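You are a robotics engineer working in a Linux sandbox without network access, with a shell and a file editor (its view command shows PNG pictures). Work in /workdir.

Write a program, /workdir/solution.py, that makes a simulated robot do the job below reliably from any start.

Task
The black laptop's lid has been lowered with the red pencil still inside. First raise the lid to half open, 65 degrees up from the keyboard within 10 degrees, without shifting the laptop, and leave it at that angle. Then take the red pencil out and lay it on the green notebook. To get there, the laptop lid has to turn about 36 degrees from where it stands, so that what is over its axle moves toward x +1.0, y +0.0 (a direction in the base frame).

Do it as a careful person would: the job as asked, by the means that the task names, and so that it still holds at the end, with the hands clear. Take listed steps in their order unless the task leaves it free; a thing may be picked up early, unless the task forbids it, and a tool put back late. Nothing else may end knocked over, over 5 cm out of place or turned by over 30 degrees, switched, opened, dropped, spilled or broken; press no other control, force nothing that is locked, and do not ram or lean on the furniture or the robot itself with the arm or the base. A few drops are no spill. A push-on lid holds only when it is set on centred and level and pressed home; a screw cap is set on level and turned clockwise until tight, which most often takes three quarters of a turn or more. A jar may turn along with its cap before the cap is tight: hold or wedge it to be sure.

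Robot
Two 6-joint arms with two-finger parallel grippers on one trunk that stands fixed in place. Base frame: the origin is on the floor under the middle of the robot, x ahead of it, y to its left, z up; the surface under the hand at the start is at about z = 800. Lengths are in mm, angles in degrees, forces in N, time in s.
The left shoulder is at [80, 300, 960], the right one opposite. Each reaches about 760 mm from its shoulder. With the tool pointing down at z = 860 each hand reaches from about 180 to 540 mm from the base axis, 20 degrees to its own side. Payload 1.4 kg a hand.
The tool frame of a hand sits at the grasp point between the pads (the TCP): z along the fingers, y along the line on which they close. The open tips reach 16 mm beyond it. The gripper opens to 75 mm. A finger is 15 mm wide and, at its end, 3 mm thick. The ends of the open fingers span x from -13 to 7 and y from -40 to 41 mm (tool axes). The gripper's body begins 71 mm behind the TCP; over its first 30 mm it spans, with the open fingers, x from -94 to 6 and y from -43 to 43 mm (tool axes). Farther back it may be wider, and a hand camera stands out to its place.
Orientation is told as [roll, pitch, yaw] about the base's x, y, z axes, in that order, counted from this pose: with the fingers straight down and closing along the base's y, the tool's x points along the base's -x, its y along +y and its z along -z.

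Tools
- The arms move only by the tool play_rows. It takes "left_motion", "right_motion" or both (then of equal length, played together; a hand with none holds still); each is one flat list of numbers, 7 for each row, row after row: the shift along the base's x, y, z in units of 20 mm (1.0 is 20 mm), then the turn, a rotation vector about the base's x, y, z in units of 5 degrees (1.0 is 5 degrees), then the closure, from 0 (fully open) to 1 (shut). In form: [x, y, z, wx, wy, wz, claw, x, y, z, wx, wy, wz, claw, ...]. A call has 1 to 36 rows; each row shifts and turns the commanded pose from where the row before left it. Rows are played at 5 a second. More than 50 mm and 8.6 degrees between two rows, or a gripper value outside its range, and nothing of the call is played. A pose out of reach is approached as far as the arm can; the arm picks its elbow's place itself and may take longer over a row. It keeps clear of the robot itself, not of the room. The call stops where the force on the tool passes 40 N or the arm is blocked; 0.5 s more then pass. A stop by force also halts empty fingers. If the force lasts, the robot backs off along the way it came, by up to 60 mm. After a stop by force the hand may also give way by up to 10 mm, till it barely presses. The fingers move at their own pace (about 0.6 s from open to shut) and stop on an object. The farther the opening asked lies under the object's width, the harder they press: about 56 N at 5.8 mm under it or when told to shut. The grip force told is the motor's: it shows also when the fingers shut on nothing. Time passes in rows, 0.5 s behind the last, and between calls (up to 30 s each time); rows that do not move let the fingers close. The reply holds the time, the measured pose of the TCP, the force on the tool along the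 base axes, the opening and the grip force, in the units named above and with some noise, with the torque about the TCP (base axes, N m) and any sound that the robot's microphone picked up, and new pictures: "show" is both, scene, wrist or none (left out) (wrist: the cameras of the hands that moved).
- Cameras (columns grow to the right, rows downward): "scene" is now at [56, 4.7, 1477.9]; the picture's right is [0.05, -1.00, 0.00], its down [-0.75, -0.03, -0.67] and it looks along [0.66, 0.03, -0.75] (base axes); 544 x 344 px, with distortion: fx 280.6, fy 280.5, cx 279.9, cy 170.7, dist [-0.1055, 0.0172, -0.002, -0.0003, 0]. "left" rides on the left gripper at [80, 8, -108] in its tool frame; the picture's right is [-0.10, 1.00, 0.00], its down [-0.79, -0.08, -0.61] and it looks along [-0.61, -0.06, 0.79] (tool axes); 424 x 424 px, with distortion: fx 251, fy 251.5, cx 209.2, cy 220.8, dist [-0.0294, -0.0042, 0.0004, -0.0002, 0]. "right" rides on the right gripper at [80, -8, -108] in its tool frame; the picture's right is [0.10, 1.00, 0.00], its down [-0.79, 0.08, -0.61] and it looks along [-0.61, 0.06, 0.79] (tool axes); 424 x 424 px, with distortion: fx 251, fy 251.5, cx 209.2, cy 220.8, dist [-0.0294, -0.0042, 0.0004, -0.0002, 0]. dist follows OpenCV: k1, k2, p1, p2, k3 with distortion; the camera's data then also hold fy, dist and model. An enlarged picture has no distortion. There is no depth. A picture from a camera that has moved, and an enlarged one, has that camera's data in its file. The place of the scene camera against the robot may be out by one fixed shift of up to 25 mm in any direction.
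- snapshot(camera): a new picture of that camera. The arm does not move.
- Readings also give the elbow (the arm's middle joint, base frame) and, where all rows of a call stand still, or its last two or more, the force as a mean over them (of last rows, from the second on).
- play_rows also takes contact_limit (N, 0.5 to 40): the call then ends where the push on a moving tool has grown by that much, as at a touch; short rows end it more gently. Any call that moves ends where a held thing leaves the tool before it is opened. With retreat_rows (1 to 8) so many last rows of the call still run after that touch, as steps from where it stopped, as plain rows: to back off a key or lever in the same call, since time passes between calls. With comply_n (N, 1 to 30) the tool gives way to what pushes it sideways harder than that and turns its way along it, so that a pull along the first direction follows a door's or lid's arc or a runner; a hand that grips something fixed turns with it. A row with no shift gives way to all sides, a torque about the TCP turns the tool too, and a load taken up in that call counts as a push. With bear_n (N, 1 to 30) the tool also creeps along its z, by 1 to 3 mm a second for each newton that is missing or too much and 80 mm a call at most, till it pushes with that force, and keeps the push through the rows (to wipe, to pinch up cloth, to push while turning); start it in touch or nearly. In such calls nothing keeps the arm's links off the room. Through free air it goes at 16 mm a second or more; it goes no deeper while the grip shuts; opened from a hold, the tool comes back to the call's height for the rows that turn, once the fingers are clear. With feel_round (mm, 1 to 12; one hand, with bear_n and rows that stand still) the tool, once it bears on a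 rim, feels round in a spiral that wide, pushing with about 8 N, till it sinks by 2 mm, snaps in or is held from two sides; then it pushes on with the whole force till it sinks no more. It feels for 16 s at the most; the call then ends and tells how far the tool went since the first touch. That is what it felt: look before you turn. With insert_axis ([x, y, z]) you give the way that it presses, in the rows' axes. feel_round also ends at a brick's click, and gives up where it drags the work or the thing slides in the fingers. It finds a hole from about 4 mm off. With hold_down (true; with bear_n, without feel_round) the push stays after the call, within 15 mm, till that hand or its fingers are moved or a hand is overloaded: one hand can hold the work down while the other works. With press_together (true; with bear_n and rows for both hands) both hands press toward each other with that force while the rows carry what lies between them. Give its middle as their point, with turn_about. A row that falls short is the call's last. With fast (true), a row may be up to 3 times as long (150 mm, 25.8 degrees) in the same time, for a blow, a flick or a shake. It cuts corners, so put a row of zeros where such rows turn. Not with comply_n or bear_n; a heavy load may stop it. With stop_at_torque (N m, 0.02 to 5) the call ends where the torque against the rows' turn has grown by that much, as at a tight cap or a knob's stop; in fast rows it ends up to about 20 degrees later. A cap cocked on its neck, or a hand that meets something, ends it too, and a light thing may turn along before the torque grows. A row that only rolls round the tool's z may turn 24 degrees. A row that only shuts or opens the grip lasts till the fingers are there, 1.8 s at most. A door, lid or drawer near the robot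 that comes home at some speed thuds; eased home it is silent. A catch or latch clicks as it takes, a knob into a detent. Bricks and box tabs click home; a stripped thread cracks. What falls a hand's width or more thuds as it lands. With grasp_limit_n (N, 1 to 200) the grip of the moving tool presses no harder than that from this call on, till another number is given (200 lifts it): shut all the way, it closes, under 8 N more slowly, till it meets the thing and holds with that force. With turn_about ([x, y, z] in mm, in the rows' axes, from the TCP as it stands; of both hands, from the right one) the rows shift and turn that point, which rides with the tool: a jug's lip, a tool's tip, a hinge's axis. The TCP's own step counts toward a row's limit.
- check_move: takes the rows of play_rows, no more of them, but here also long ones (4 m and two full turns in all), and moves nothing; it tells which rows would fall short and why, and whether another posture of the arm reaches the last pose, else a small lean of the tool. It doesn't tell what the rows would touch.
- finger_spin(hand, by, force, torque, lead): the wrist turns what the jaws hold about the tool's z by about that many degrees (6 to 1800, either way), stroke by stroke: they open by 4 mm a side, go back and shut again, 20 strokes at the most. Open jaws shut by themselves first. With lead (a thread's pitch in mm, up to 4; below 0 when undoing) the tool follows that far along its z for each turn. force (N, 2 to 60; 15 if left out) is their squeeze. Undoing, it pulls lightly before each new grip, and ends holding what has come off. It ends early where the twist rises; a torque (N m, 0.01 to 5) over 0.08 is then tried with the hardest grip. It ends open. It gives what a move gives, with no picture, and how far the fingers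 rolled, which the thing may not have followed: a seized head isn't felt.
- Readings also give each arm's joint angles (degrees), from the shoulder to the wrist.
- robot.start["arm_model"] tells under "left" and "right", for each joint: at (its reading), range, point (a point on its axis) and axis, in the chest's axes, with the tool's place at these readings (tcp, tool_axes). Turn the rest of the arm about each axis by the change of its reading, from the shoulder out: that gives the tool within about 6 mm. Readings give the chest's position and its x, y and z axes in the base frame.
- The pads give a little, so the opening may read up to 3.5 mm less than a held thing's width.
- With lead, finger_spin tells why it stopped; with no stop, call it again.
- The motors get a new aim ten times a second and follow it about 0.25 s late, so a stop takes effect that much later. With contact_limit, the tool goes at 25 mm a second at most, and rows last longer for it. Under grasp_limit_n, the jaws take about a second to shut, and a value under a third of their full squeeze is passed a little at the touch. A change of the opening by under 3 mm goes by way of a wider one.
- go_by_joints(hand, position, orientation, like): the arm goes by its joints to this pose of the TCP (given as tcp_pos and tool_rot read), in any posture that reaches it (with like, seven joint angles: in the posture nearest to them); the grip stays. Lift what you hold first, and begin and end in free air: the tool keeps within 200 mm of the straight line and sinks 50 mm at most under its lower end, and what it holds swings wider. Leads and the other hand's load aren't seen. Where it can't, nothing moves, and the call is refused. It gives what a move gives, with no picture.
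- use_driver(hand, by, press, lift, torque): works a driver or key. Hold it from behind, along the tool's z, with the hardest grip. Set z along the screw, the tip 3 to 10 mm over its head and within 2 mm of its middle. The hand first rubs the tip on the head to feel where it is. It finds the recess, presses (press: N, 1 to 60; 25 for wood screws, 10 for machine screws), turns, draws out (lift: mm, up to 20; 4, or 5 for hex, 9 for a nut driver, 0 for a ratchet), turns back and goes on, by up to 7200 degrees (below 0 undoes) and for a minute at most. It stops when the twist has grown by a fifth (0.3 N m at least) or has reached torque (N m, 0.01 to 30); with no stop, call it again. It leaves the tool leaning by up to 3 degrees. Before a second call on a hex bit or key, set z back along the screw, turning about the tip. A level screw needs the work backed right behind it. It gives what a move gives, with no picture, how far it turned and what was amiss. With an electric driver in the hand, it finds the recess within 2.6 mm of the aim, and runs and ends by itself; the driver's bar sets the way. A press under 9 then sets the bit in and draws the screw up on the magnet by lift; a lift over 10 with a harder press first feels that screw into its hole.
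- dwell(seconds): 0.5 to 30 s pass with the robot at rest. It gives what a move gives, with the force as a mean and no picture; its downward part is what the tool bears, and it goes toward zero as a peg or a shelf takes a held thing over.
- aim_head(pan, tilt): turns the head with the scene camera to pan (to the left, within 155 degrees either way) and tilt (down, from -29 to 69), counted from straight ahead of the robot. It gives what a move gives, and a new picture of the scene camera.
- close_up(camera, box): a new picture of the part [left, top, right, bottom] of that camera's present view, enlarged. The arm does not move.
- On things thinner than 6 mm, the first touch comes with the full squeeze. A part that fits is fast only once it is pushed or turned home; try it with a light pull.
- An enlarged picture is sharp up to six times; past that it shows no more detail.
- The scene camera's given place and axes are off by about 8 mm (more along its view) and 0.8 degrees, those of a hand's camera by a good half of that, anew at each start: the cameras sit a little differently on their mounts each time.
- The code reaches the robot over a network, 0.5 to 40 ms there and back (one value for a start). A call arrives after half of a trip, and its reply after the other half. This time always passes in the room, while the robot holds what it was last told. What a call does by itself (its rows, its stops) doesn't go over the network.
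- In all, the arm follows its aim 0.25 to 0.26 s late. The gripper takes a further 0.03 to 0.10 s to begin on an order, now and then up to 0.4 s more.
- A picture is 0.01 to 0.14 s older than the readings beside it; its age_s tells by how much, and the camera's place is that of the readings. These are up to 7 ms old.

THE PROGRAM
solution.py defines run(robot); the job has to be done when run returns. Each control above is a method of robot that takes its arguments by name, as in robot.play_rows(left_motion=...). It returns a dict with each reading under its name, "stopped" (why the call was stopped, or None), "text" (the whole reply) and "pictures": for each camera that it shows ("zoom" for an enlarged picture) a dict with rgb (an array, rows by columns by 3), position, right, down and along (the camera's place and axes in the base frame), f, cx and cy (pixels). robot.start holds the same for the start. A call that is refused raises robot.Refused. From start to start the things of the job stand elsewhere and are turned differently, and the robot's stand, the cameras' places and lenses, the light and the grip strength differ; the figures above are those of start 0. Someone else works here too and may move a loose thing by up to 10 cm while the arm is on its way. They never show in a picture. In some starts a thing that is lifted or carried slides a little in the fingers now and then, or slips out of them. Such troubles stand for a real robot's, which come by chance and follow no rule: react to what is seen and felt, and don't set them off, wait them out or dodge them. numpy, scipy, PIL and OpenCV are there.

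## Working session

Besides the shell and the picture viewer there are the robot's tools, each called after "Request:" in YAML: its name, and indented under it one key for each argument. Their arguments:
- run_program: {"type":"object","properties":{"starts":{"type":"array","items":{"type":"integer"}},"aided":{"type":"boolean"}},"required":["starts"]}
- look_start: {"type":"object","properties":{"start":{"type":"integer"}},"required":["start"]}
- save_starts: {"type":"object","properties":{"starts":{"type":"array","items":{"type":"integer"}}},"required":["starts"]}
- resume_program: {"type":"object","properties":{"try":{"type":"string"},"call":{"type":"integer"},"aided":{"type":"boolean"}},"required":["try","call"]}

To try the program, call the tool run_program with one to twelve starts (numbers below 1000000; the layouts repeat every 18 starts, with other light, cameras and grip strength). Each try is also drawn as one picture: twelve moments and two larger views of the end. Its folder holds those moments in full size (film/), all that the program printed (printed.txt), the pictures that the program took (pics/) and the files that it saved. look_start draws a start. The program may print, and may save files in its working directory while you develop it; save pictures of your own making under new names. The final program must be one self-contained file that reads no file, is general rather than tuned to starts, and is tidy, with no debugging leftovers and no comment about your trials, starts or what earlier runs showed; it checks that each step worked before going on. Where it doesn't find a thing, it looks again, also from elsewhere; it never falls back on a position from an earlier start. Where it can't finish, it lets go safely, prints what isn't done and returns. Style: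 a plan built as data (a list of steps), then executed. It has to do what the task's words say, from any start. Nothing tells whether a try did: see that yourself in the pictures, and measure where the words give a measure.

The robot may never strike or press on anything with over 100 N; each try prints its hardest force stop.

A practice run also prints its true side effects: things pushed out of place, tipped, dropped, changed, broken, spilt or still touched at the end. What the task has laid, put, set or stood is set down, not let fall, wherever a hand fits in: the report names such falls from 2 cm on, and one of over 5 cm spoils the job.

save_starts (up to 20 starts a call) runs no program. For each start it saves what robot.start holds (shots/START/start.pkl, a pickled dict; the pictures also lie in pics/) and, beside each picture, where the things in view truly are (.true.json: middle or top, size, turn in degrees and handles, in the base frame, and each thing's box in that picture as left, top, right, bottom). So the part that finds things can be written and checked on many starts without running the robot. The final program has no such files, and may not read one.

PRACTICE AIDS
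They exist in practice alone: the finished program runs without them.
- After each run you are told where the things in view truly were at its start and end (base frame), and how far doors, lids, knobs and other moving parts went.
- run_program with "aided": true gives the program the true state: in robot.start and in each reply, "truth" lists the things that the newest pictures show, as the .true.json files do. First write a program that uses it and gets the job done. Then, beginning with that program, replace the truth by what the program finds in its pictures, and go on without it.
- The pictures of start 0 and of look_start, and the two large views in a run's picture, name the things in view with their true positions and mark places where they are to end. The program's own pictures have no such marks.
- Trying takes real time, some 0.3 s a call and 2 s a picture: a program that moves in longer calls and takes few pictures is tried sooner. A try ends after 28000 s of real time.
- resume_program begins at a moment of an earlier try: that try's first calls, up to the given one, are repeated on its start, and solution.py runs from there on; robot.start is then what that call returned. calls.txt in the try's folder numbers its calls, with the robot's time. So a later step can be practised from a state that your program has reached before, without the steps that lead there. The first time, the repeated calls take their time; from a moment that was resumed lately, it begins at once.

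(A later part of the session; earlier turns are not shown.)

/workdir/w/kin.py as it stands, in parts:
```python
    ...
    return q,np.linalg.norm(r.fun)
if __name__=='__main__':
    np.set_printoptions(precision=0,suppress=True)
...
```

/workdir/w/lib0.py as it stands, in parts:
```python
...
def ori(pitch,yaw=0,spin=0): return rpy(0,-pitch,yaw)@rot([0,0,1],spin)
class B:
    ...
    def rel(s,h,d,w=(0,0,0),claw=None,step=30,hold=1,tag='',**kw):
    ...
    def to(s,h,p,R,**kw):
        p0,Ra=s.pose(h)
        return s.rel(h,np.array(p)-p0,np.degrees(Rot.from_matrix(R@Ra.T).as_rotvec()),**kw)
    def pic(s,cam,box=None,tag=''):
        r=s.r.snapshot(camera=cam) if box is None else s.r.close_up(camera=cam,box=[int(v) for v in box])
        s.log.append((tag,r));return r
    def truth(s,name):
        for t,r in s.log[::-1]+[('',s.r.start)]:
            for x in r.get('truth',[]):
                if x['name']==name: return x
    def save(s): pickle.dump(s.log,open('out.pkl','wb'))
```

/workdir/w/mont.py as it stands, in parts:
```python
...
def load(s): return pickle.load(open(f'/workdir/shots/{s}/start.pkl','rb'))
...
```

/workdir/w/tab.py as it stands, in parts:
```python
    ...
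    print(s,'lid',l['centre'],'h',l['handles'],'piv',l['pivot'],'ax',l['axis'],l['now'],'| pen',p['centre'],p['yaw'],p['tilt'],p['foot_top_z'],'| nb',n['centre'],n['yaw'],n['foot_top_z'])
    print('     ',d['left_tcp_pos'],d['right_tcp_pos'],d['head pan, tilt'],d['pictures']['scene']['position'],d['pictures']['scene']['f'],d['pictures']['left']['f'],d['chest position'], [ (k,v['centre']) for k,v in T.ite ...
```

```bash
cd /workdir; grep -v "^{" runs/004_start0/printed.txt | head -70 | cut -c1-190; cat > w/sheet.py <<'E'
import pickle,cv2,numpy as np,sys
def sheet(ims,cols,w=400,out='/workdir/w/a.png',g=0.7):
    T=[]
    for t,im in ims:
        im=((im[:,:,::-1]/255.)**g*255).astype(np.uint8)
        s=w/im.shape[1];im=cv2.resize(im,None,fx=s,fy=s,interpolation=cv2.INTER_AREA if s<1 else cv2.INTER_CUBIC)
        im=np.ascontiguousarray(im[:,:w]);cv2.putText(im,t,(4,16),0,.5,(0,255,255),1);T.append(im)
    rows=[]
    for i in range(0,len(T),cols):
        r=T[i:i+cols];h=max(x.shape[0] for x in r)
        R=np.zeros((h,w*cols,3),np.uint8)
        for j,x in enumerate(r): R[:x.shape[0],j*w:j*w+x.shape[1]]=x
        rows.append(R)
    cv2.imwrite(out,np.vstack(rows))
if __name__=='__main__':
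    o=pickle.load(open(sys.argv[1]+'/out.pkl','rb'))
    cols=int(sys.argv[2]);w=int(sys.argv[3]);tags=sys.argv[4:]
    ims=[(f'{i} {t} {c}',p['rgb']) for i,(t,r) in enumerate(o) for c,p in r.get('pictures',{}).items() if not tags or t in tags or f'{t}:{c}' in tags or str(i) in tags]
    sheet(ims,cols,w)
E
python3 w/sheet.py runs/004_start0 3 540 head z pre2 in:right arc61 out:right
```

```text
back right t 1.3 cmd [-40. -40.  40.] got [-36.9 -39.7  37.4] at [ 265.7 -341.9  922.1] [-0.5, 0.5, 0.0] F [3.6, -0.4, 0.1] op 75.2 None
t: 1.3
left_tcp_pos: [398.2, 298.2, 885.6]
left_tool_rot: [-0.4, -0.3, -0.4]
left_ft_force: [1.3, 0.7, 0.2]
left_moment: [0.02, -0.02, -0.02]
left_opening: 74.9
left_gripper_force: 0.1
left_joint angles: [0.1, 26.7, 0.0, 93.1, 59.9, 89.6, -0.3]
left_elbow: [198.9, 300.8, 1198.2]
right_tcp_pos: [265.7, -341.9, 922.1]
right_tool_rot: [-0.5, 0.5, 0.0]
right_ft_force: [3.6, -0.4, 0.1]
right_moment: [-0.02, -0.06, -0.04]
right_opening: 75.2
right_gripper_force: 0.0
right_joint angles: [-9.1, -2.0, 0.0, 120.0, 62.5, 90.5, -9.1]
right_elbow: [70.8, -300.5, 1225.7]
right joints allow a turn about the tool's z of: [140.0, -110.0]
chest position: [0.1, 0.1, 960.0]
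chest axes: [[1.0, 0.0, 0.0], [0.0, 1.0, 0.0], [0.0, 0.0, 1.0]]
head pan, tilt: [2.6, 48.3]
still right t 2.2 cmd [0. 0. 0.] got [0.  0.1 0. ] at [ 265.7 -341.8  922.1] [-0.5, 0.5, 0.0] F [3.9, 0.6, 0.1] op 75.2 None
park left t 4.0 cmd [-40. 120.  80.] got [-43.5 122.3  73.6] at [354.7 420.5 959.2] [-0.3, 0.8, -0.2] F [0.2, -0.4, -3.1] op 74.9 None
t: 5.0
left_tcp_pos: [354.8, 420.5, 959.2]
left_tool_rot: [-0.3, 0.8, -0.2]
left_ft_force: [0.3, 0.0, -1.8]
left_moment: [0.06, -0.02, 0.05]
left_opening: 74.9
left_gripper_force: 0.1
left_joint angles: [-19.6, 20.2, 0.0, 85.6, 75.0, 90.0, -19.8]
left_elbow: [164.6, 336.0, 1208.2]
right_tcp_pos: [265.5, -341.9, 922.1]
right_tool_rot: [-0.5, 0.6, 0.0]
right_ft_force: [2.7, 0.0, -0.3]
right_moment: [-0.01, -0.03, -0.04]
right_opening: 75.2
right_gripper_force: 0.0
right_joint angles: [-9.1, -2.0, 0.0, 120.0, 62.5, 90.5, -9.1]
right_elbow: [70.7, -303.0, 1224.1]
chest position: [0.1, 0.1, 960.0]
chest axes: [[1.0, 0.0, 0.0], [0.0, 1.0, 0.0], [0.0, 0.0, 1.0]]
head pan, tilt: [0.1, 54.9]
pitch right t 7.2 cmd [34.4 41.8 57.9] got [31.6 41.9 61.2] at [ 297.2 -299.9  983.3] [0.2, -39.6, 0.1] F [0.3, 1.0, -0.8] op 0.2 None
pre right t 11.1 cmd [ 62.8 159.9 -54.3] got [ 63.3 158.3 -52.9] at [ 360.5 -141.6  930.4] [-75.4, -0.5, 90.2] F [0.4, 0.1, 2.6] op 0.2 None
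pre2 right t 12.0 cmd [-0.5  1.6 -1.4] got [-2.1  0.6 -3.3] at [ 358.4 -141.   927.1] [-74.7, 0.2, 90.4] F [0.2, -3.0, 0.3] op 0.2 None
small right t 12.9 cmd [2. 0. 0.] got [1.3 0.3 0.2] at [ 359.7 -140.7  927.3] [-74.7, 0.2, 90.2] F [-0.7, -1.1, 2.5] op 0.2 None
small right t 13.8 cmd [2. 0. 0.] got [1.2 0.7 0. ] at [ 360.9 -140.   927.3] [-74.7, 0.2, 90.2] F [-2.1, -1.2, 1.9] op 0.2 None
small right t 14.7 cmd [-2.  0.  0.] got [-0.4  0.7 -0.3] at [ 360.5 -139.3  927. ] [-74.7, 0.2, 90.3] F [-0.7, -0.6, 2.0] op 0.2 None
small right t 15.6 cmd [-2.  0.  0.] got [-0.5  0.7  0.3] at [ 360.  -138.6  927.3] [-74.7, 0.1, 90.4] F [1.1, -0.1, 0.2] op 0.2 None
small right t 16.5 cmd [0. 2. 0.] got [-1.   0.7 -0.2] at [ 359.  -137.9  927.1] [-74.7, 0.1, 90.4] F [-0.2, -2.0, 1.1] op 0.2 None
small right t 17.4 cmd [0. 2. 0.] got [-0.6  3.1  0.7] at [ 358.4 -134.8  927.8] [-74.9, -0.1, 90.5] F [-2.2, -4.0, 1.1] op 0.2 None
small right t 18.4 cmd [ 0. -2.  0.] got [ 0.4 -0.4  0. ] at [ 358.8 -135.2  927.8] [-74.9, -0.1, 90.4] F [-0.4, -1.4, 0.2] op 0.2 None
small right t 19.3 cmd [ 0. -2.  0.] got [ 0.5 -1.5 -0.4] at [ 359.3 -136.7  927.4] [-74.8, 0.0, 90.2] F [0.0, 1.7, -1.5] op 0.2 None
small right t 20.2 cmd [0. 0. 2.] got [-0.2 -0.3  1. ] at [ 359.1 -137.   928.4] [-74.9, -0.1, 90.2] F [0.5, 2.1, -2.7] op 0.2 None
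small right t 21.1 cmd [0. 0. 2.] got [-0.2 -0.8  2.4] at [ 358.9 -137.8  930.8] [-74.9, -0.2, 90.2] F [1.0, 1.0, -2.2] op 0.2 None
small right t 22.0 cmd [0. 0. 2.] got [-0.4 -0.3  1. ] at [ 358.5 -138.1  931.8] [-74.8, 0.1, 90.2] F [1.2, 1.5, -2.2] op 0.2 None
small right t 22.9 cmd [ 0.  0. -2.] got [-0.1  0.2 -0.1] at [ 358.4 -137.9  931.7] [-74.8, 0.1, 90.3] F [-0.3, -0.6, 0.3] op 0.2 None
small right t 23.8 cmd [ 0.  0. -2.] got [ 0.1  0.  -0.6] at [ 358.5 -137.9  931.1] [-74.8, 0.0, 90.2] F [-0.5, -0.6, 0.8] op 0.2 None
small right t 24.7 cmd [ 0.  0. -2.] got [ 0.4  0.8 -2.5] at [ 358.9 -137.1  928.6] [-74.8, 0.0, 90.2] F [-0.3, 0.1, 2.9] op 0.2 None
in right t 26.2 cmd [ 49.1  -2.9 -16. ] got [ 46.1  -5.4 -18.3] at [ 405.  -142.5  910.3] [-74.6, 0.7, 89.9] F [-2.2, -2.3, 2.8] op 0.2 None
arc26 right t 27.7 cmd [ 9.   2.5 15.8] got [11.2  3.4 12.3] at [ 416.2 -139.1  922.6] [-75.2, -0.1, 90.0] F [0.7, 1.5, -3.3] op 0.2 None
arc31 right t 29.3 cmd [ 6.6 -0.9 19.7] got [ 2.7 -2.1  8.4] at [ 418.9 -141.2  931. ] [-73.1, 1.2, 90.7] F [-1.8, 0.2, -4.0] op 0.2 None
arc36 right t 31.2 cmd [14.1  1.2 26.8] got [ 7.  -0.6  6.6] at [ 425.9 -141.8  937.6] [-70.9, 2.3, 90.7] F [-5.1, 0.6, -6.5] op 0.2 None
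arc41 right t 33.3 cmd [18.6  1.8 34.6] got [20.4  0.9 26.3] at [ 446.3 -140.9  963.9] [-73.8, 0.8, 89.5] F [-3.0, -0.3, -7.0] op 0.2 None
arc46 right t 35.0 cmd [11.   0.9 21.7] got [13.8  3.  28.2] at [ 460.1 -137.9  992.1] [-76.3, -1.1, 89.6] F [-2.6, 0.4, -5.1] op 0.2 None
arc51 right t 36.3 cmd [11.  -2.1  5.8] got [11.4 -0.4 10.4] at [ 471.5 -138.3 1002.5] [-76.2, -0.7, 89.8] F [-6.0, -0.8, -5.2] op 0.2 None
arc56 right t 37.6 cmd [14.5 -1.7  6.4] got [14.  -1.9 11.1] at [ 485.5 -140.2 1013.6] [-75.5, -0.6, 89.9] F [-4.4, -0.2, -4.2] op 0.2 None
arc61 right t 39.0 cmd [16.3  0.2  5. ] got [16.  -0.4 10.9] at [ 501.5 -140.6 1024.5] [-75.6, -0.9, 89.9] F [-7.4, -1.8, -2.3] op 0.2 None
```

View /workdir/w/a.png

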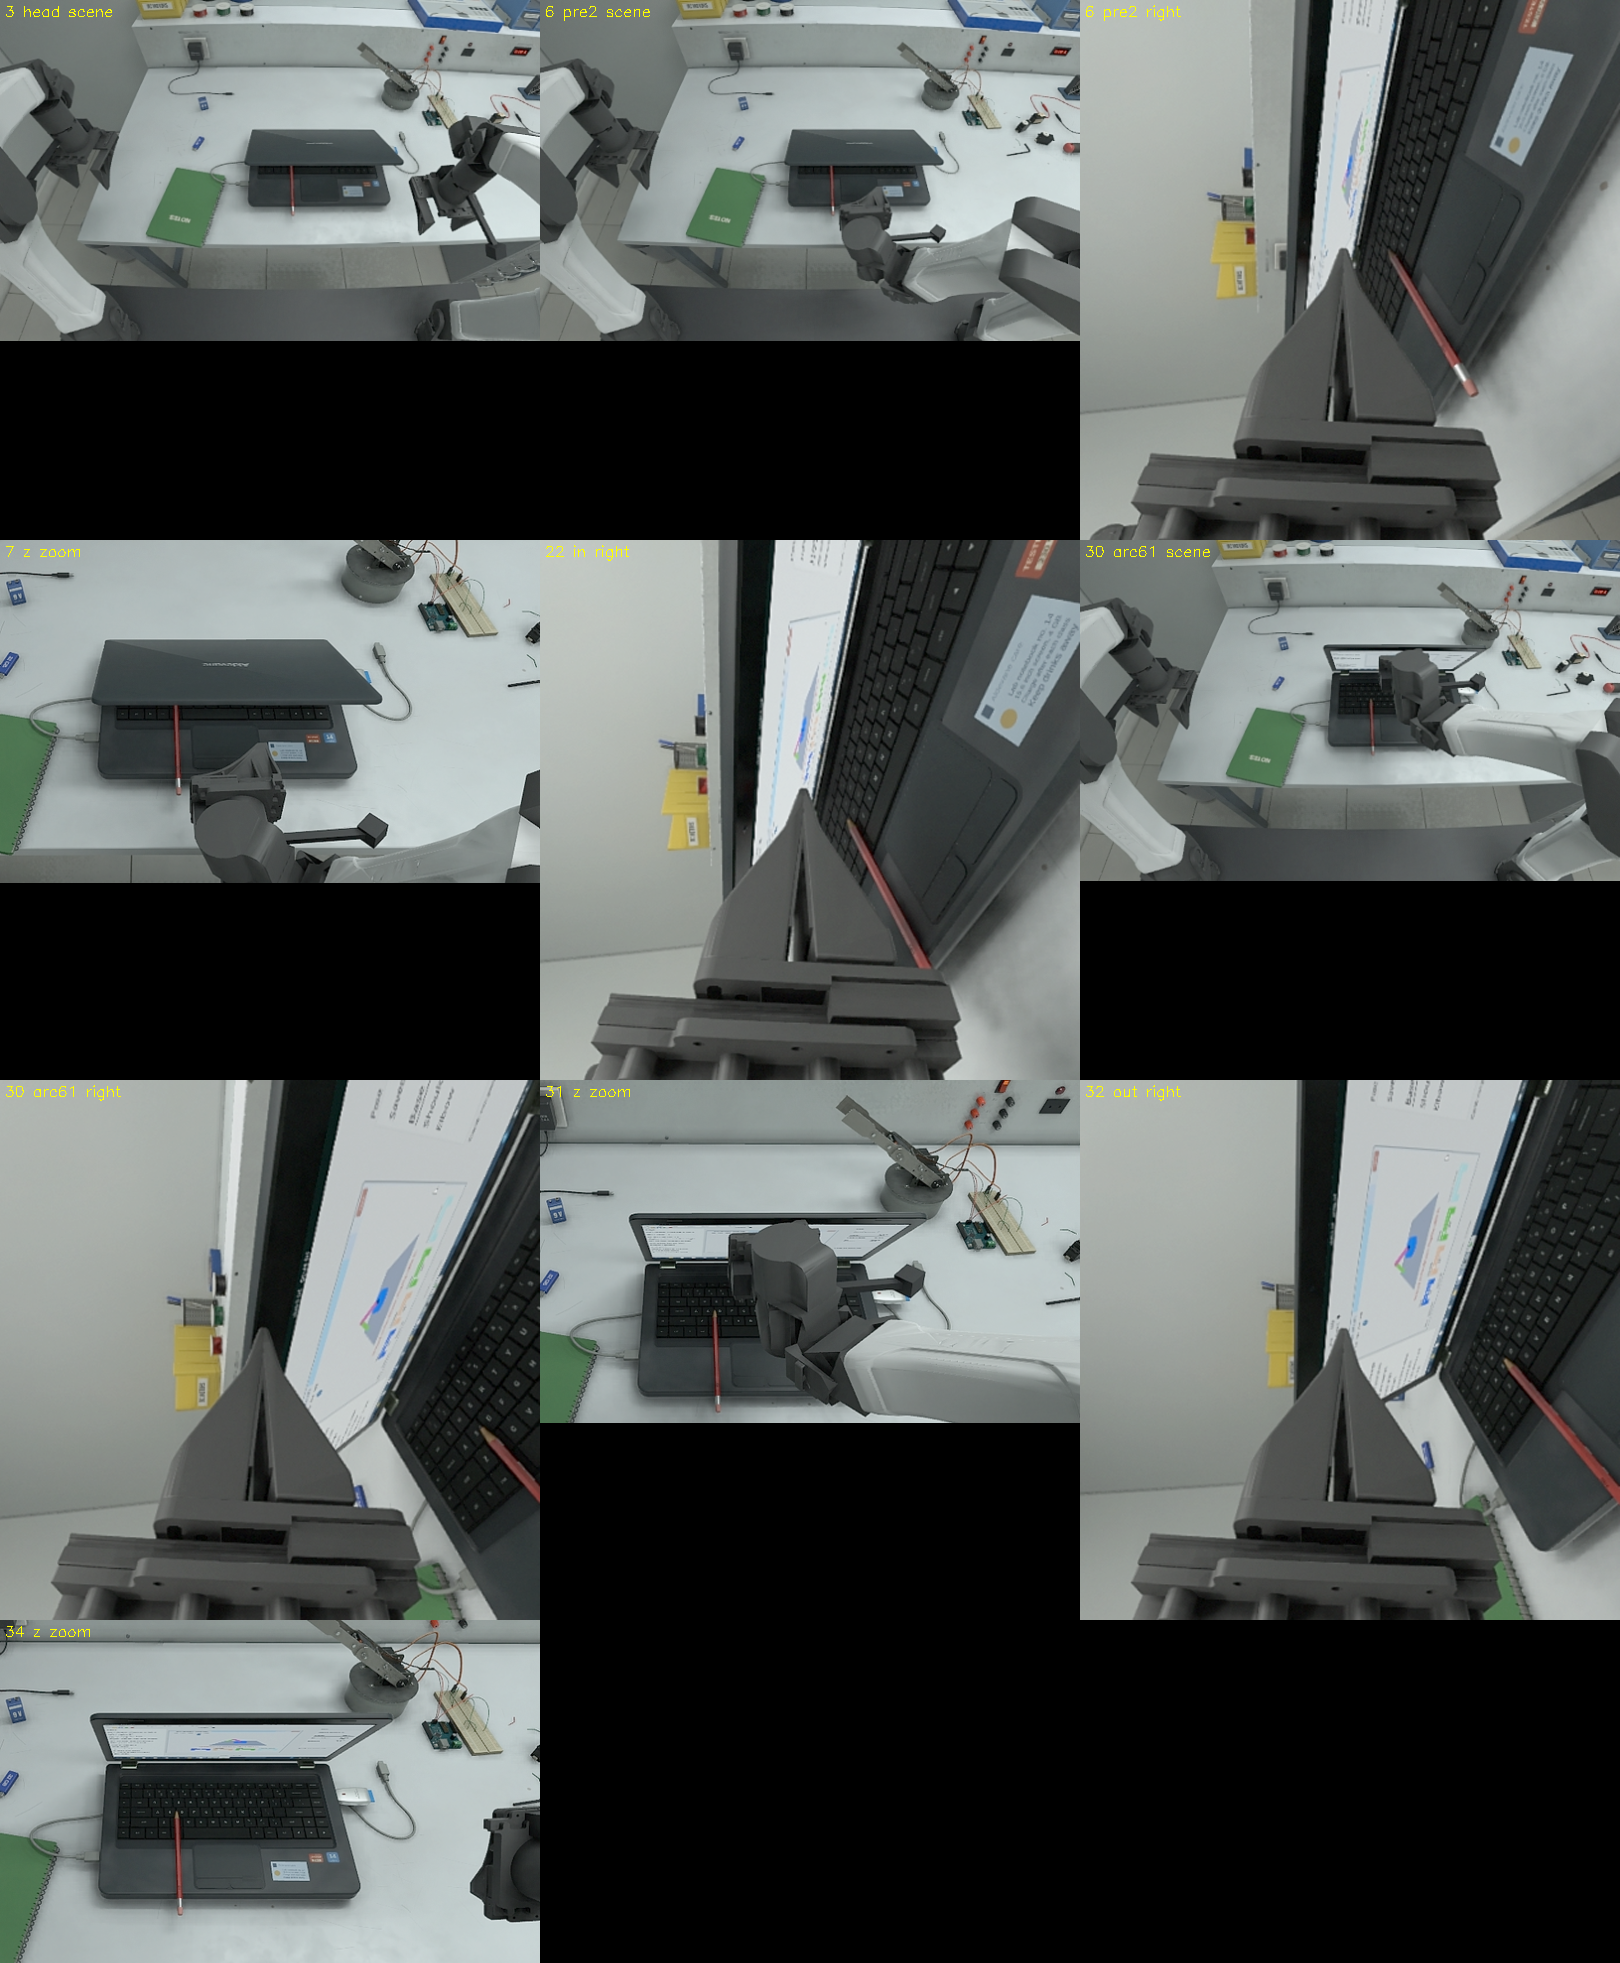

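```bash
cd /workdir; cat > w/camerr.py <<'E'
import json,pickle,numpy as np
np.set_printoptions(precision=1,suppress=True,linewidth=200)
def proj(c,P):
    d=np.atleast_2d(P)-c['position'];z=d@c['along'];x=d@c['right']/z;y=d@c['down']/z
    if 'dist' in c:
        k1,k2,p1,p2,k3=c['dist'];r=x*x+y*y;g=1+k1*r+k2*r*r
        x,y=x*g+2*p1*x*y+p2*(r+2*x*x),y*g+p1*(r+2*y*y)+2*p2*x*y
    return np.c_[c['f']*x+c['cx'],c.get('fy',c['f'])*y+c['cy']],z
for s in range(18):
    d=pickle.load(open(f'shots/{s}/start.pkl','rb'))
    out=[]
    for cam in('scene','right','left'):
        c=d['pictures'][cam];E=[]
        for t in json.load(open(f'shots/{s}/pics/000_{cam}.true.json'))['things']:
            if 'box' in t and ('key' in t['name'] or 'usb' in t['name'] or 'button' in t['name']):
                b=t['box']
                if min(b)<=0 or b[2]>=c['rgb'].shape[1]-1: continue
                uv,z=proj(c,np.array(t['centre']));E.append((np.array([b[0]+b[2],b[1]+b[3]])/2-uv[0])/c['f']*(z[0] if cam=='scene' else 57.3))
        out.append(np.median(E,0) if E else None)
    print(s,*out)
import collections
for s in (2,5,17):
  for t in json.load(open(f'shots/{s}/pics/000_right.true.json'))['things']+json.load(open(f'shots/{s}/pics/000_scene.true.json'))['things']:
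    if t['name'] in('laptop','touchpad','touchpad click button','space bar'):print(t)
E
python3 w/camerr.py
```

```text
0 [-0.7 -6.7] [-2.8 -0.9] [4.4 1.7]
1 [-2.3  0.2] [ 0.  -2.7] [-2.4 -0.1]
2 [-7.7  6.2] [-0.3  2.8] None
3 [ 1.5 -4.7] [ 0.9 -1.8] None
4 [  2.1 -12.2] [ 0.2 -2.2] None
5 [45.5  5.2] [0.3 0.8] None
6 [ 1.  13.2] [-0.1 -1.3] None
7 [-7.8  1.9] [0.8 0.8] None
8 [11.  -4.7] [-1.7 -0.6] None
9 [27.5  5.7] [-0.1 -1.8] None
10 [-31.8  -1.6] [0.5 1.6] None
11 [-13.1 -17.9] [-2.8  1.8] None
12 [-5.1  4.5] [0.7 1.1] None
13 [-23.7   5.6] [-2.3  0.8] None
14 [15.2 11.8] [ 1.8 -4.1] None
15 [-7.3 17.1] [1.4 0.6] None
16 [13.2 21.2] [-1.   1.2] None
17 [-21.3   6.8] [ 3.6 -1.5] None
{'name': 'touchpad click button', 'centre': [442.0, -136.0, 830.0], 'handles': [[442.0, -136.0, 832.0]], 'moves': 'slides', 'axis': [0.01, -0.01, -1.0], 'now': -0.0, 'shut_open': [0.0, 1.0]}
{'name': 'touchpad', 'centre': [479.0, -160.0, 830.0], 'handles': [[479.0, -160.0, 832.0]], 'moves': 'slides', 'axis': [0.01, -0.01, -1.0], 'now': -0.0, 'shut_open': [0.0, 0.0]}
{'name': 'touchpad click button', 'centre': [442.0, -136.0, 830.0], 'handles': [[442.0, -136.0, 832.0]], 'moves': 'slides', 'axis': [0.01, -0.01, -1.0], 'now': -0.0, 'shut_open': [0.0, 1.0], 'box': [269, 168, 287, 175]}
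{'name': 'touchpad', 'centre': [479.0, -160.0, 830.0], 'handles': [[479.0, -160.0, 832.0]], 'moves': 'slides', 'axis': [0.01, -0.01, -1.0], 'now': -0.0, 'shut_open': [0.0, 0.0], 'box': [264, 146, 304, 170]}
{'name': 'touchpad click button', 'centre': [442.0, -186.0, 830.0], 'handles': [[442.0, -186.0, 832.0]], 'moves': 'slides', 'axis': [0.01, -0.01, -1.0], 'now': -0.0, 'shut_open': [0.0, 1.0]}
{'name': 'touchpad', 'centre': [479.0, -210.0, 830.0], 'handles': [[479.0, -210.0, 832.0]], 'moves': 'slides', 'axis': [0.01, -0.01, -1.0], 'now': -0.0, 'shut_open': [0.0, 0.0], 'box': [225, 298, 260, 326]}
{'name': 'space bar', 'centre': [530.0, -198.0, 830.0], 'handles': [[530.0, -198.0, 832.0]], 'moves': 'slides', 'axis': [0.01, -0.01, -1.0], 'now': -0.0, 'shut_open': [0.0, 2.0], 'box': [229, 330, 260, 340]}
{'name': 'touchpad click button', 'centre': [442.0, -186.0, 830.0], 'handles': [[442.0, -186.0, 832.0]], 'moves': 'slides', 'axis': [0.01, -0.01, -1.0], 'now': -0.0, 'shut_open': [0.0, 1.0], 'box': [315, 185, 333, 193]}
{'name': 'touchpad', 'centre': [479.0, -210.0, 830.0], 'handles': [[479.0, -210.0, 832.0]], 'moves': 'slides', 'axis': [0.01, -0.01, -1.0], 'now': -0.0, 'shut_open': [0.0, 0.0], 'box': [309, 165, 349, 188]}
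{'name': 'space bar', 'centre': [530.0, -198.0, 830.0], 'handles': [[530.0, -198.0, 832.0]], 'moves': 'slides', 'axis': [0.01, -0.01, -1.0], 'now': -0.0, 'shut_open': [0.0, 2.0], 'box': [300, 156, 338, 169]}
{'name': 'touchpad click button', 'centre': [442.0, -136.0, 830.0], 'handles': [[442.0, -136.0, 832.0]], 'moves': 'slides', 'axis': [0.01, -0.01, -1.0], 'now': -0.0, 'shut_open': [0.0, 1.0]}
{'name': 'touchpad', 'centre': [479.0, -160.0, 830.0], 'handles': [[479.0, -160.0, 832.0]], 'moves': 'slides', 'axis': [0.01, -0.01, -1.0], 'now': -0.0, 'shut_open': [0.0, 0.0]}
{'name': 'space bar', 'centre': [530.0, -148.0, 830.0], 'handles': [[530.0, -148.0, 832.0]], 'moves': 'slides', 'axis': [0.01, -0.01, -1.0], 'now': -0.0, 'shut_open': [0.0, 2.0]}
{'name': 'laptop', 'centre': [549.0, -160.0, 817.0], 'size': [374.0, 244.0, 30.0], 'yaw': -90.0, 'tilt': 1, 'foot_top_z': [800.0, 834.0], 'box': [167, 256, 439, 387]}
{'name': 'touchpad click button', 'centre': [442.0, -136.0, 830.0], 'handles': [[442.0, -136.0, 832.0]], 'moves': 'slides', 'axis': [0.01, -0.01, -1.0], 'now': -0.0, 'shut_open': [0.0, 1.0], 'box': [268, 187, 286, 195]}
{'name': 'touchpad', 'centre': [479.0, -160.0, 830.0], 'handles': [[479.0, -160.0, 832.0]], 'moves': 'slides', 'axis': [0.01, -0.01, -1.0], 'now': -0.0, 'shut_open': [0.0, 0.0], 'box': [264, 168, 301, 189]}
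{'name': 'space bar', 'centre': [530.0, -148.0, 830.0], 'handles': [[530.0, -148.0, 832.0]], 'moves': 'slides', 'axis': [0.01, -0.01, -1.0], 'now': -0.0, 'shut_open': [0.0, 2.0], 'box': [257, 160, 292, 172]}
{'name': 'laptop', 'centre': [549.0, -160.0, 817.0], 'size': [374.0, 244.0, 30.0], 'yaw': -90.0, 'tilt': 1, 'foot_top_z': [800.0, 834.0], 'box': [214, 148, 342, 210]}
```

```bash
cd /workdir; cat >> w/lib0.py <<'E'
def proj(c,P):
    d=np.atleast_2d(P)-c['position'];z=d@c['along'];x=d@c['right']/z;y=d@c['down']/z
    if 'dist' in c:
        k1,k2,p1,p2,k3=c['dist'];r=x*x+y*y;g=1+k1*r+k2*r*r
        x,y=x*g+2*p1*x*y+p2*(r+2*x*x),y*g+p1*(r+2*y*y)+2*p2*x*y
    return np.c_[c['f']*x+c['cx'],c.get('fy',c['f'])*y+c['cy']]
E
cat w/lib0.py - > solution.py <<'E'
def run(robot):
    b=B(robot)
    sc=b.pic('scene')['pictures']['scene']
    h='left'
    b.to(h,[420,200,950],ori(50,-30,0),claw=0.6)
    p=np.array([440,170,950.]);v=p-sc['position'];v/=np.linalg.norm(v)
    z=np.cross(v,[0,0,1.]);z/=np.linalg.norm(z)
    R=np.c_[np.cross(v,z),v,z]
    print(R)
    b.to(h,p,R,tag='side',show='both',claw=1);b.to(h,p,R)
    u=proj(sc,p)[0];b.pic('scene',[u[0]-55,u[1]-35,u[0]+35,u[1]+22],'zside')
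    pen=np.array(b.truth('pencil')['centre'])
    R=ori(40,0,0)
    b.to(h,[380,100,950],R,claw=0.62)
    tip=R@np.array([0,0,16.])
    g=pen+[-8,0,-4]-tip
    b.to(h,g+[-30,0,60],R,tag='above60',show='both')
    b.to(h,g+[0,0,25],R,tag='above25',step=10);b.to(h,g+[0,0,25],R,tag='above25',show='both')
    for i in range(12):
        b.rel(h,[0,0,-3],tag=f'down{i}',show='wrist' if i%3==2 else 'none',step=1.5)
    b.rel(h,[0,0,0],claw=1,tag='shut',show='both',hold=3)
    b.pic(h,[130,130,290,290],'zshut')
    b.rel(h,[0,0,40],tag='lift',show='both',step=5)
    print(b.truth('pencil'))
    b.pic(h,[130,130,290,290],'zlift')
    nb=b.truth('notebook');c=np.array(nb['centre'])
    R=ori(40,-20,0);tip=R@np.array([0,0,16.])
    g=c+[0,0,7]-tip
    b.to(h,g+[0,0,55],R,tag='over',step=20,show='both');print(b.truth('pencil'))
    b.to(h,g+[0,0,20],R,tag='over20',step=10,show='both');print(b.truth('pencil'))
    for i in range(10):
        b.rel(h,[0,0,-3],tag=f'pdown{i}',show='wrist',step=1.5);print(b.truth('pencil'))
    b.rel(h,[0,0,0],claw=0.7,tag='open',show='both',hold=3);print(b.truth('pencil'))
    b.rel(h,[0,0,60],tag='up',show='both',step=10);print(b.truth('pencil'))
    b.save()
E
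```

```text
(no output)
```

Request:
resume_program:
  try: "runs/004_start0"
  call: 34
  aided: true

```text
start 0: the program ran to its end; ended at 96 s after 39 calls; force stops 0; side effects: none; picture: runs/005_start0/film.png
truly, at the start (base frame, mm): laptop lid middle [517.0, -110.0, 896.0], turned to 29.0 degrees (shut 0.0, open 130.0); pencil middle [430.0, -38.0, 834.0], turned 0.0 degrees; notebook middle [386.0, 236.0, 806.0], turned 79.0 degrees; right arrow key middle [480.0, -261.0, 831.0], slid to -0.0 (shut 0.0, open 2.0); down arrow key middle [480.0, -241.0, 831.0], slid to -0.0 (shut 0.0, open 2.0); touchpad menu button middle [392.0, -134.0, 831.0], slid to -0.0 (shut 0.0, open 1.0); left arrow key middle [480.0, -222.0, 831.0], slid to -0.0 (shut 0.0, open 2.0); end key middle [500.0, -261.0, 831.0], slid to -0.0 (shut 0.0, open 2.0); second control key middle [480.0, -201.0, 831.0], slid to -0.0 (shut 0.0, open 2.0); up arrow key middle [500.0, -241.0, 831.0], slid to -0.0 (shut 0.0, open 2.0); flat usb plug middle [445.0, 96.0, 818.0], turned 180.0 degrees; second shift key middle [500.0, -215.0, 831.0], slid to -0.0 (shut 0.0, open 2.0); menu key middle [480.0, -179.0, 831.0], slid to -0.0 (shut 0.0, open 2.0); usb stick middle [602.0, 244.0, 804.0], turned -110.0 degrees; page down key middle [519.0, -261.0, 831.0], slid to -0.0 (shut 0.0, open 2.0); slash key middle [500.0, -189.0, 831.0], slid to -0.0 (shut 0.0, open 2.0)
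truly, at the end (base frame, mm): laptop lid middle [566.0, -109.0, 940.0], turned to 60.0 degrees (shut 0.0, open 130.0); pencil middle [401.0, 233.0, 817.0], turned -23.0 degrees; notebook middle [395.0, 232.0, 806.0], turned 79.0 degrees; flat usb plug middle [445.0, 96.0, 818.0], turned 180.0 degrees; m five key middle [480.0, 44.0, 829.0], slid to -0.0 (shut 0.0, open 2.0); usb stick middle [602.0, 244.0, 804.0], turned -110.0 degrees; m four key middle [500.0, 44.0, 829.0], slid to -0.0 (shut 0.0, open 2.0); control key middle [480.0, 22.0, 829.0], slid to -0.0 (shut 0.0, open 2.0); m three key middle [519.0, 44.0, 830.0], slid to -0.0 (shut 0.0, open 2.0); right arrow key middle [480.0, -261.0, 831.0], slid to -0.0 (shut 0.0, open 2.0); m two key middle [538.0, 44.0, 830.0], slid to -0.0 (shut 0.0, open 2.0); shift key middle [500.0, 13.0, 830.0], slid to -0.0 (shut 0.0, open 2.0); down arrow key middle [480.0, -241.0, 831.0], slid to -0.0 (shut 0.0, open 2.0); function key middle [480.0, 1.0, 830.0], slid to -0.0 (shut 0.0, open 2.0); caps lock key middle [519.0, 17.0, 830.0], slid to -0.0 (shut 0.0, open 2.0); end key middle [500.0, -261.0, 831.0], slid to -0.0 (shut 0.0, open 2.0)
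truly, parts that move: laptop lid turns from 0 (shut) to 130 (open) degrees: 29 at the start, 29 to 60.3 on the way, 60 at the end; right arrow key slides from 0 (shut) to 2 (open) mm: -0 at the start, -0 to -0 on the way, -0 at the end; down arrow key slides from 0 (shut) to 2 (open) mm: -0 at the start, -0 to -0 on the way, -0 at the end; touchpad menu button slides from 0 (shut) to 1 (open) mm: -0 at the start, -0 to -0 on the way, -0 at the end; left arrow key slides from 0 (shut) to 2 (open) mm: -0 at the start, -0 to -0 on the way, -0 at the end; end key slides from 0 (shut) to 2 (open) mm: -0 at the start, -0 to -0 on the way, -0 at the end; second control key slides from 0 (shut) to 2 (open) mm: -0 at the start, -0 to -0 on the way, -0 at the end; up arrow key slides from 0 (shut) to 2 (open) mm: -0 at the start, -0 to -0 on the way, -0 at the end
.0, 820.0], 'size': [172.0, 8.0, 8.0], 'yaw': -23.0, 'tilt': 12, 'foot_top_z': [814.0, 826.0]}
pdown3 left t 85.8 cmd [ 0.  0. -3.] got [ 0.4 -0.4 -2.5] at [376.1 239.6 835.7] [-0.5, -40.3, -19.7] F [-2.4, 0.2, 2.2] op 5.8 None
{'name': 'pencil', 'centre': [385.0, 238.0, 818.0], 'size': [172.0, 8.0, 8.0], 'yaw': -23.0, 'tilt': 12, 'foot_top_z': [812.0, 824.0]}
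pdown4 left t 86.9 cmd [ 0.  0. -3.] got [ 1.3 -0.7 -0.4] at [377.4 238.9 835.3] [-0.4, -40.7, -19.8] F [-1.2, 0.2, 2.5] op 5.8 None
{'name': 'pencil', 'centre': [387.0, 238.0, 818.0], 'size': [172.0, 8.0, 8.0], 'yaw': -23.0, 'tilt': 12, 'foot_top_z': [812.0, 823.0]}
pdown5 left t 88.0 cmd [ 0.  0. -3.] got [ 2.  -0.5 -1.1] at [379.4 238.4 834.2] [-0.2, -41.2, -20.0] F [-1.5, 0.6, 4.4] op 5.8 None
{'name': 'pencil', 'centre': [389.0, 237.0, 817.0], 'size': [172.0, 8.0, 8.0], 'yaw': -23.0, 'tilt': 11, 'foot_top_z': [812.0, 821.0]}
pdown6 left t 89.1 cmd [ 0.  0. -3.] got [ 0.4 -0.4 -0.4] at [379.8 238.  833.8] [-0.2, -41.4, -20.0] F [-3.8, 0.8, 8.0] op 5.8 None
{'name': 'pencil', 'centre': [390.0, 237.0, 817.0], 'size': [172.0, 8.0, 8.0], 'yaw': -23.0, 'tilt': 11, 'foot_top_z': [812.0, 821.0]}
pdown7 left t 90.2 cmd [ 0.  0. -3.] got [ 2.5 -0.1 -0.2] at [382.3 237.9 833.6] [-0.1, -42.0, -20.1] F [-4.4, 1.6, 12.0] op 5.8 None
{'name': 'pencil', 'centre': [393.0, 237.0, 817.0], 'size': [172.0, 8.0, 8.0], 'yaw': -23.0, 'tilt': 12, 'foot_top_z': [812.0, 821.0]}
pdown8 left t 91.3 cmd [ 0.  0. -3.] got [ 2.3 -0.7 -0.1] at [384.6 237.2 833.5] [0.1, -42.6, -20.2] F [-5.5, 1.8, 12.3] op 5.8 None
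{'name': 'pencil', 'centre': [395.0, 236.0, 817.0], 'size': [172.0, 8.0, 8.0], 'yaw': -23.0, 'tilt': 12, 'foot_top_z': [812.0, 821.0]}
pdown9 left t 92.5 cmd [ 0.  0. -3.] got [ 5.   0.  -0.4] at [389.6 237.2 833.1] [0.4, -43.8, -20.4] F [-4.3, 0.6, 14.6] op 5.8 None
{'name': 'pencil', 'centre': [401.0, 235.0, 817.0], 'size': [172.0, 8.0, 8.0], 'yaw': -23.0, 'tilt': 12, 'foot_top_z': [812.0, 821.0]}
open left t 94.0 cmd [0. 0. 0.] got [3.5 0.4 0.3] at [393.1 237.6 833.4] [1.4, -44.4, -20.8] F [-3.0, 1.1, 8.9] op 21.9 None
{'name': 'pencil', 'centre': [402.0, 233.0, 817.0], 'size': [172.0, 8.0, 8.0], 'yaw': -23.0, 'tilt': 18, 'foot_top_z': [812.0, 822.0]}
up left t 95.9 cmd [ 0.  0. 60.] got [-20.2   2.9  36.4] at [372.9 240.5 869.8] [-0.2, -39.2, -19.8] F [0.4, 1.2, -1.8] op 21.9 None
{'name': 'pencil', 'centre': [401.0, 233.0, 817.0], 'size': [172.0, 8.0, 8.0], 'yaw': -23.0, 'tilt': 18, 'foot_top_z': [812.0, 822.0]}
```

```bash
cd /workdir; sed -e "s/'size.*8.0\], //; s/{'name': 'pencil', //" runs/005_start0/printed.txt | head -36 | cut -c1-170; python3 w/sheet.py runs/005_start0 4 400 zside above60:left above25 down5 down11 zshut zlift lift over:scene over:left
```

```text
 left t 47.1 cmd [  63.9 -221.   -11.2] got [  66.6 -222.2   -7.4] at [422.7 198.8 953.8] [0.3, -50.2, -30.4] F [0.0, -0.3, -0.7] op 30.1 None
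[[-0.7  0.6  0.4]
 [-0.3  0.3 -0.9]
 [-0.6 -0.8  0. ]]
side left t 50.1 cmd [ 17.3 -28.8  -3.8] got [ 18.4 -31.1   0.2] at [441.1 167.7 954. ] [-90.8, -40.3, 24.0] F [-0.4, -1.0, 1.5] op 0.0 None
 left t 51.0 cmd [-1.1  2.3 -4. ] got [-0.8  2.7 -2.5] at [440.3 170.4 951.5] [-90.3, -39.5, 23.9] F [1.2, -1.1, 1.8] op 0.0 None
 left t 54.3 cmd [-60.3 -70.4  -1.5] got [-62.3 -68.2  -6.3] at [378.  102.2 945.2] [-0.5, -39.5, 0.4] F [-2.5, 3.6, -1.5] op 28.0 None
above60 left t 56.0 cmd [   3.7 -140.2  -42.9] got [   3.3 -138.8  -40.6] at [381.3 -36.6 904.6] [-0.3, -40.0, 0.4] F [-1.7, 4.6, -0.7] op 28.0 None
above25 left t 57.7 cmd [ 30.4  -1.4 -37.3] got [ 28.9  -1.6 -36.7] at [410.2 -38.2 867.9] [0.9, -40.0, -0.3] F [-2.5, 4.7, 1.2] op 28.0 None
above25 left t 58.6 cmd [ 1.5  0.2 -0.6] got [ 4.3 -3.6  1.1] at [414.5 -41.8 869. ] [-0.7, -40.4, 0.4] F [-0.2, -2.8, 0.9] op 28.0 None
down0 left t 59.8 cmd [ 0.  0. -3.] got [ 0.   0.6 -1.8] at [414.5 -41.2 867.2] [-0.7, -40.5, 0.4] F [0.6, -0.7, 0.8] op 28.0 None
down1 left t 60.9 cmd [ 0.  0. -3.] got [ 1.4 -0.7 -0.7] at [415.9 -41.9 866.5] [-1.1, -40.7, 0.7] F [-1.3, -0.5, 2.2] op 28.0 None
down2 left t 62.0 cmd [ 0.  0. -3.] got [-0.5  0.3 -2.9] at [415.4 -41.6 863.6] [-1.1, -40.7, 0.7] F [0.0, -0.2, 0.8] op 28.0 None
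down3 left t 63.1 cmd [ 0.  0. -3.] got [ 0.2  0.7 -4.1] at [415.6 -40.9 859.5] [-0.9, -40.6, 0.6] F [-1.4, 0.0, 1.4] op 28.0 None
down4 left t 64.2 cmd [ 0.  0. -3.] got [ 0.5 -1.  -3.2] at [416.1 -41.9 856.3] [-0.9, -40.6, 0.5] F [-0.7, 0.2, 2.6] op 28.0 None
down5 left t 65.3 cmd [ 0.  0. -3.] got [ 0.2 -0.3 -0.5] at [416.3 -42.2 855.8] [-1.0, -40.7, 0.6] F [0.7, -1.4, 3.8] op 28.2 None
down6 left t 66.4 cmd [ 0.  0. -3.] got [ 0.   0.1 -0.3] at [416.3 -42.1 855.5] [-1.0, -40.7, 0.5] F [0.2, -0.1, 4.3] op 28.2 None
down7 left t 67.5 cmd [ 0.  0. -3.] got [ 0.  -0.1 -0.1] at [416.3 -42.2 855.4] [-1.0, -40.8, 0.5] F [1.1, -1.3, 6.4] op 28.1 None
down8 left t 68.7 cmd [ 0.  0. -3.] got [ 0.1  0.  -0.2] at [416.4 -42.2 855.2] [-0.9, -40.8, 0.4] F [-0.6, -2.3, 7.0] op 28.1 None
down9 left t 69.8 cmd [ 0.  0. -3.] got [ 0.2  0.  -0.5] at [416.6 -42.2 854.7] [-0.8, -41.0, 0.2] F [-1.2, -1.1, 8.1] op 27.7 None
down10 left t 70.9 cmd [ 0.  0. -3.] got [-0.1 -0.1 -0.1] at [416.5 -42.3 854.6] [-0.9, -41.5, 0.2] F [-1.4, -0.4, 9.2] op 27.7 None
down11 left t 72.0 cmd [ 0.  0. -3.] got [ 0.7 -0.9 -0.1] at [417.2 -43.2 854.5] [-1.2, -41.7, 0.4] F [-3.8, 1.2, 9.9] op 27.7 None
shut left t 73.5 cmd [0. 0. 0.] got [ 0.7 -7.3 -0.3] at [417.9 -50.5 854.2] [-3.6, -41.8, 1.8] F [-3.3, 1.2, 7.8] op 5.8 None
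lift left t 75.8 cmd [ 0.  0. 40.] got [-6.3 10.6  6.1] at [411.6 -39.9 860.3] [0.6, -39.3, -0.8] F [1.3, -3.0, -2.3] op 5.8 None
'centre': [422.0, -31.0, 838.0], 'yaw': -3.0, 'tilt': 8, 'foot_top_z': [831.0, 846.0]}
over left t 79.6 cmd [-35.3 279.4  20. ] got [-31.5 278.4  28.9] at [380.1 238.5 889.2] [-0.6, -40.8, -19.2] F [3.0, -0.8, 0.2] op 5.8 None
'centre': [389.0, 236.0, 871.0], 'yaw': -22.0, 'tilt': 12, 'foot_top_z': [866.0, 876.0]}
over20 left t 81.3 cmd [ -3.8   1.  -43.9] got [ -5.1   1.4 -41.7] at [375.  239.9 847.5] [-0.5, -40.2, -19.7] F [0.8, -0.5, 0.8] op 5.8 None
'centre': [384.0, 238.0, 830.0], 'yaw': -23.0, 'tilt': 12, 'foot_top_z': [823.0, 836.0]}
pdown0 left t 82.4 cmd [ 0.  0. -3.] got [ 0.6  0.  -3.4] at [375.6 239.9 844.1] [-0.5, -40.3, -19.7] F [-1.2, 0.0, 2.1] op 5.8 None
'centre': [385.0, 238.0, 826.0], 'yaw': -23.0, 'tilt': 12, 'foot_top_z': [820.0, 832.0]}
pdown1 left t 83.5 cmd [ 0.  0. -3.] got [-0.2  0.  -2.8] at [375.4 239.9 841.3] [-0.5, -40.3, -19.6] F [-1.9, -1.3, 3.1] op 5.8 None
'centre': [385.0, 238.0, 823.0], 'yaw': -23.0, 'tilt': 12, 'foot_top_z': [817.0, 830.0]}
pdown2 left t 84.6 cmd [ 0.  0. -3.] got [ 0.3  0.1 -3.1] at [375.7 240.  838.2] [-0.5, -40.3, -19.7] F [0.4, -1.0, 1.8] op 5.8 None
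'centre': [385.0, 238.0, 820.0], 'yaw': -23.0, 'tilt': 12, 'foot_top_z': [814.0, 826.0]}
pdown3 left t 85.8 cmd [ 0.  0. -3.] got [ 0.4 -0.4 -2.5] at [376.1 239.6 835.7] [-0.5, -40.3, -19.7] F [-2.4, 0.2, 2.2] op 5.8 None
```

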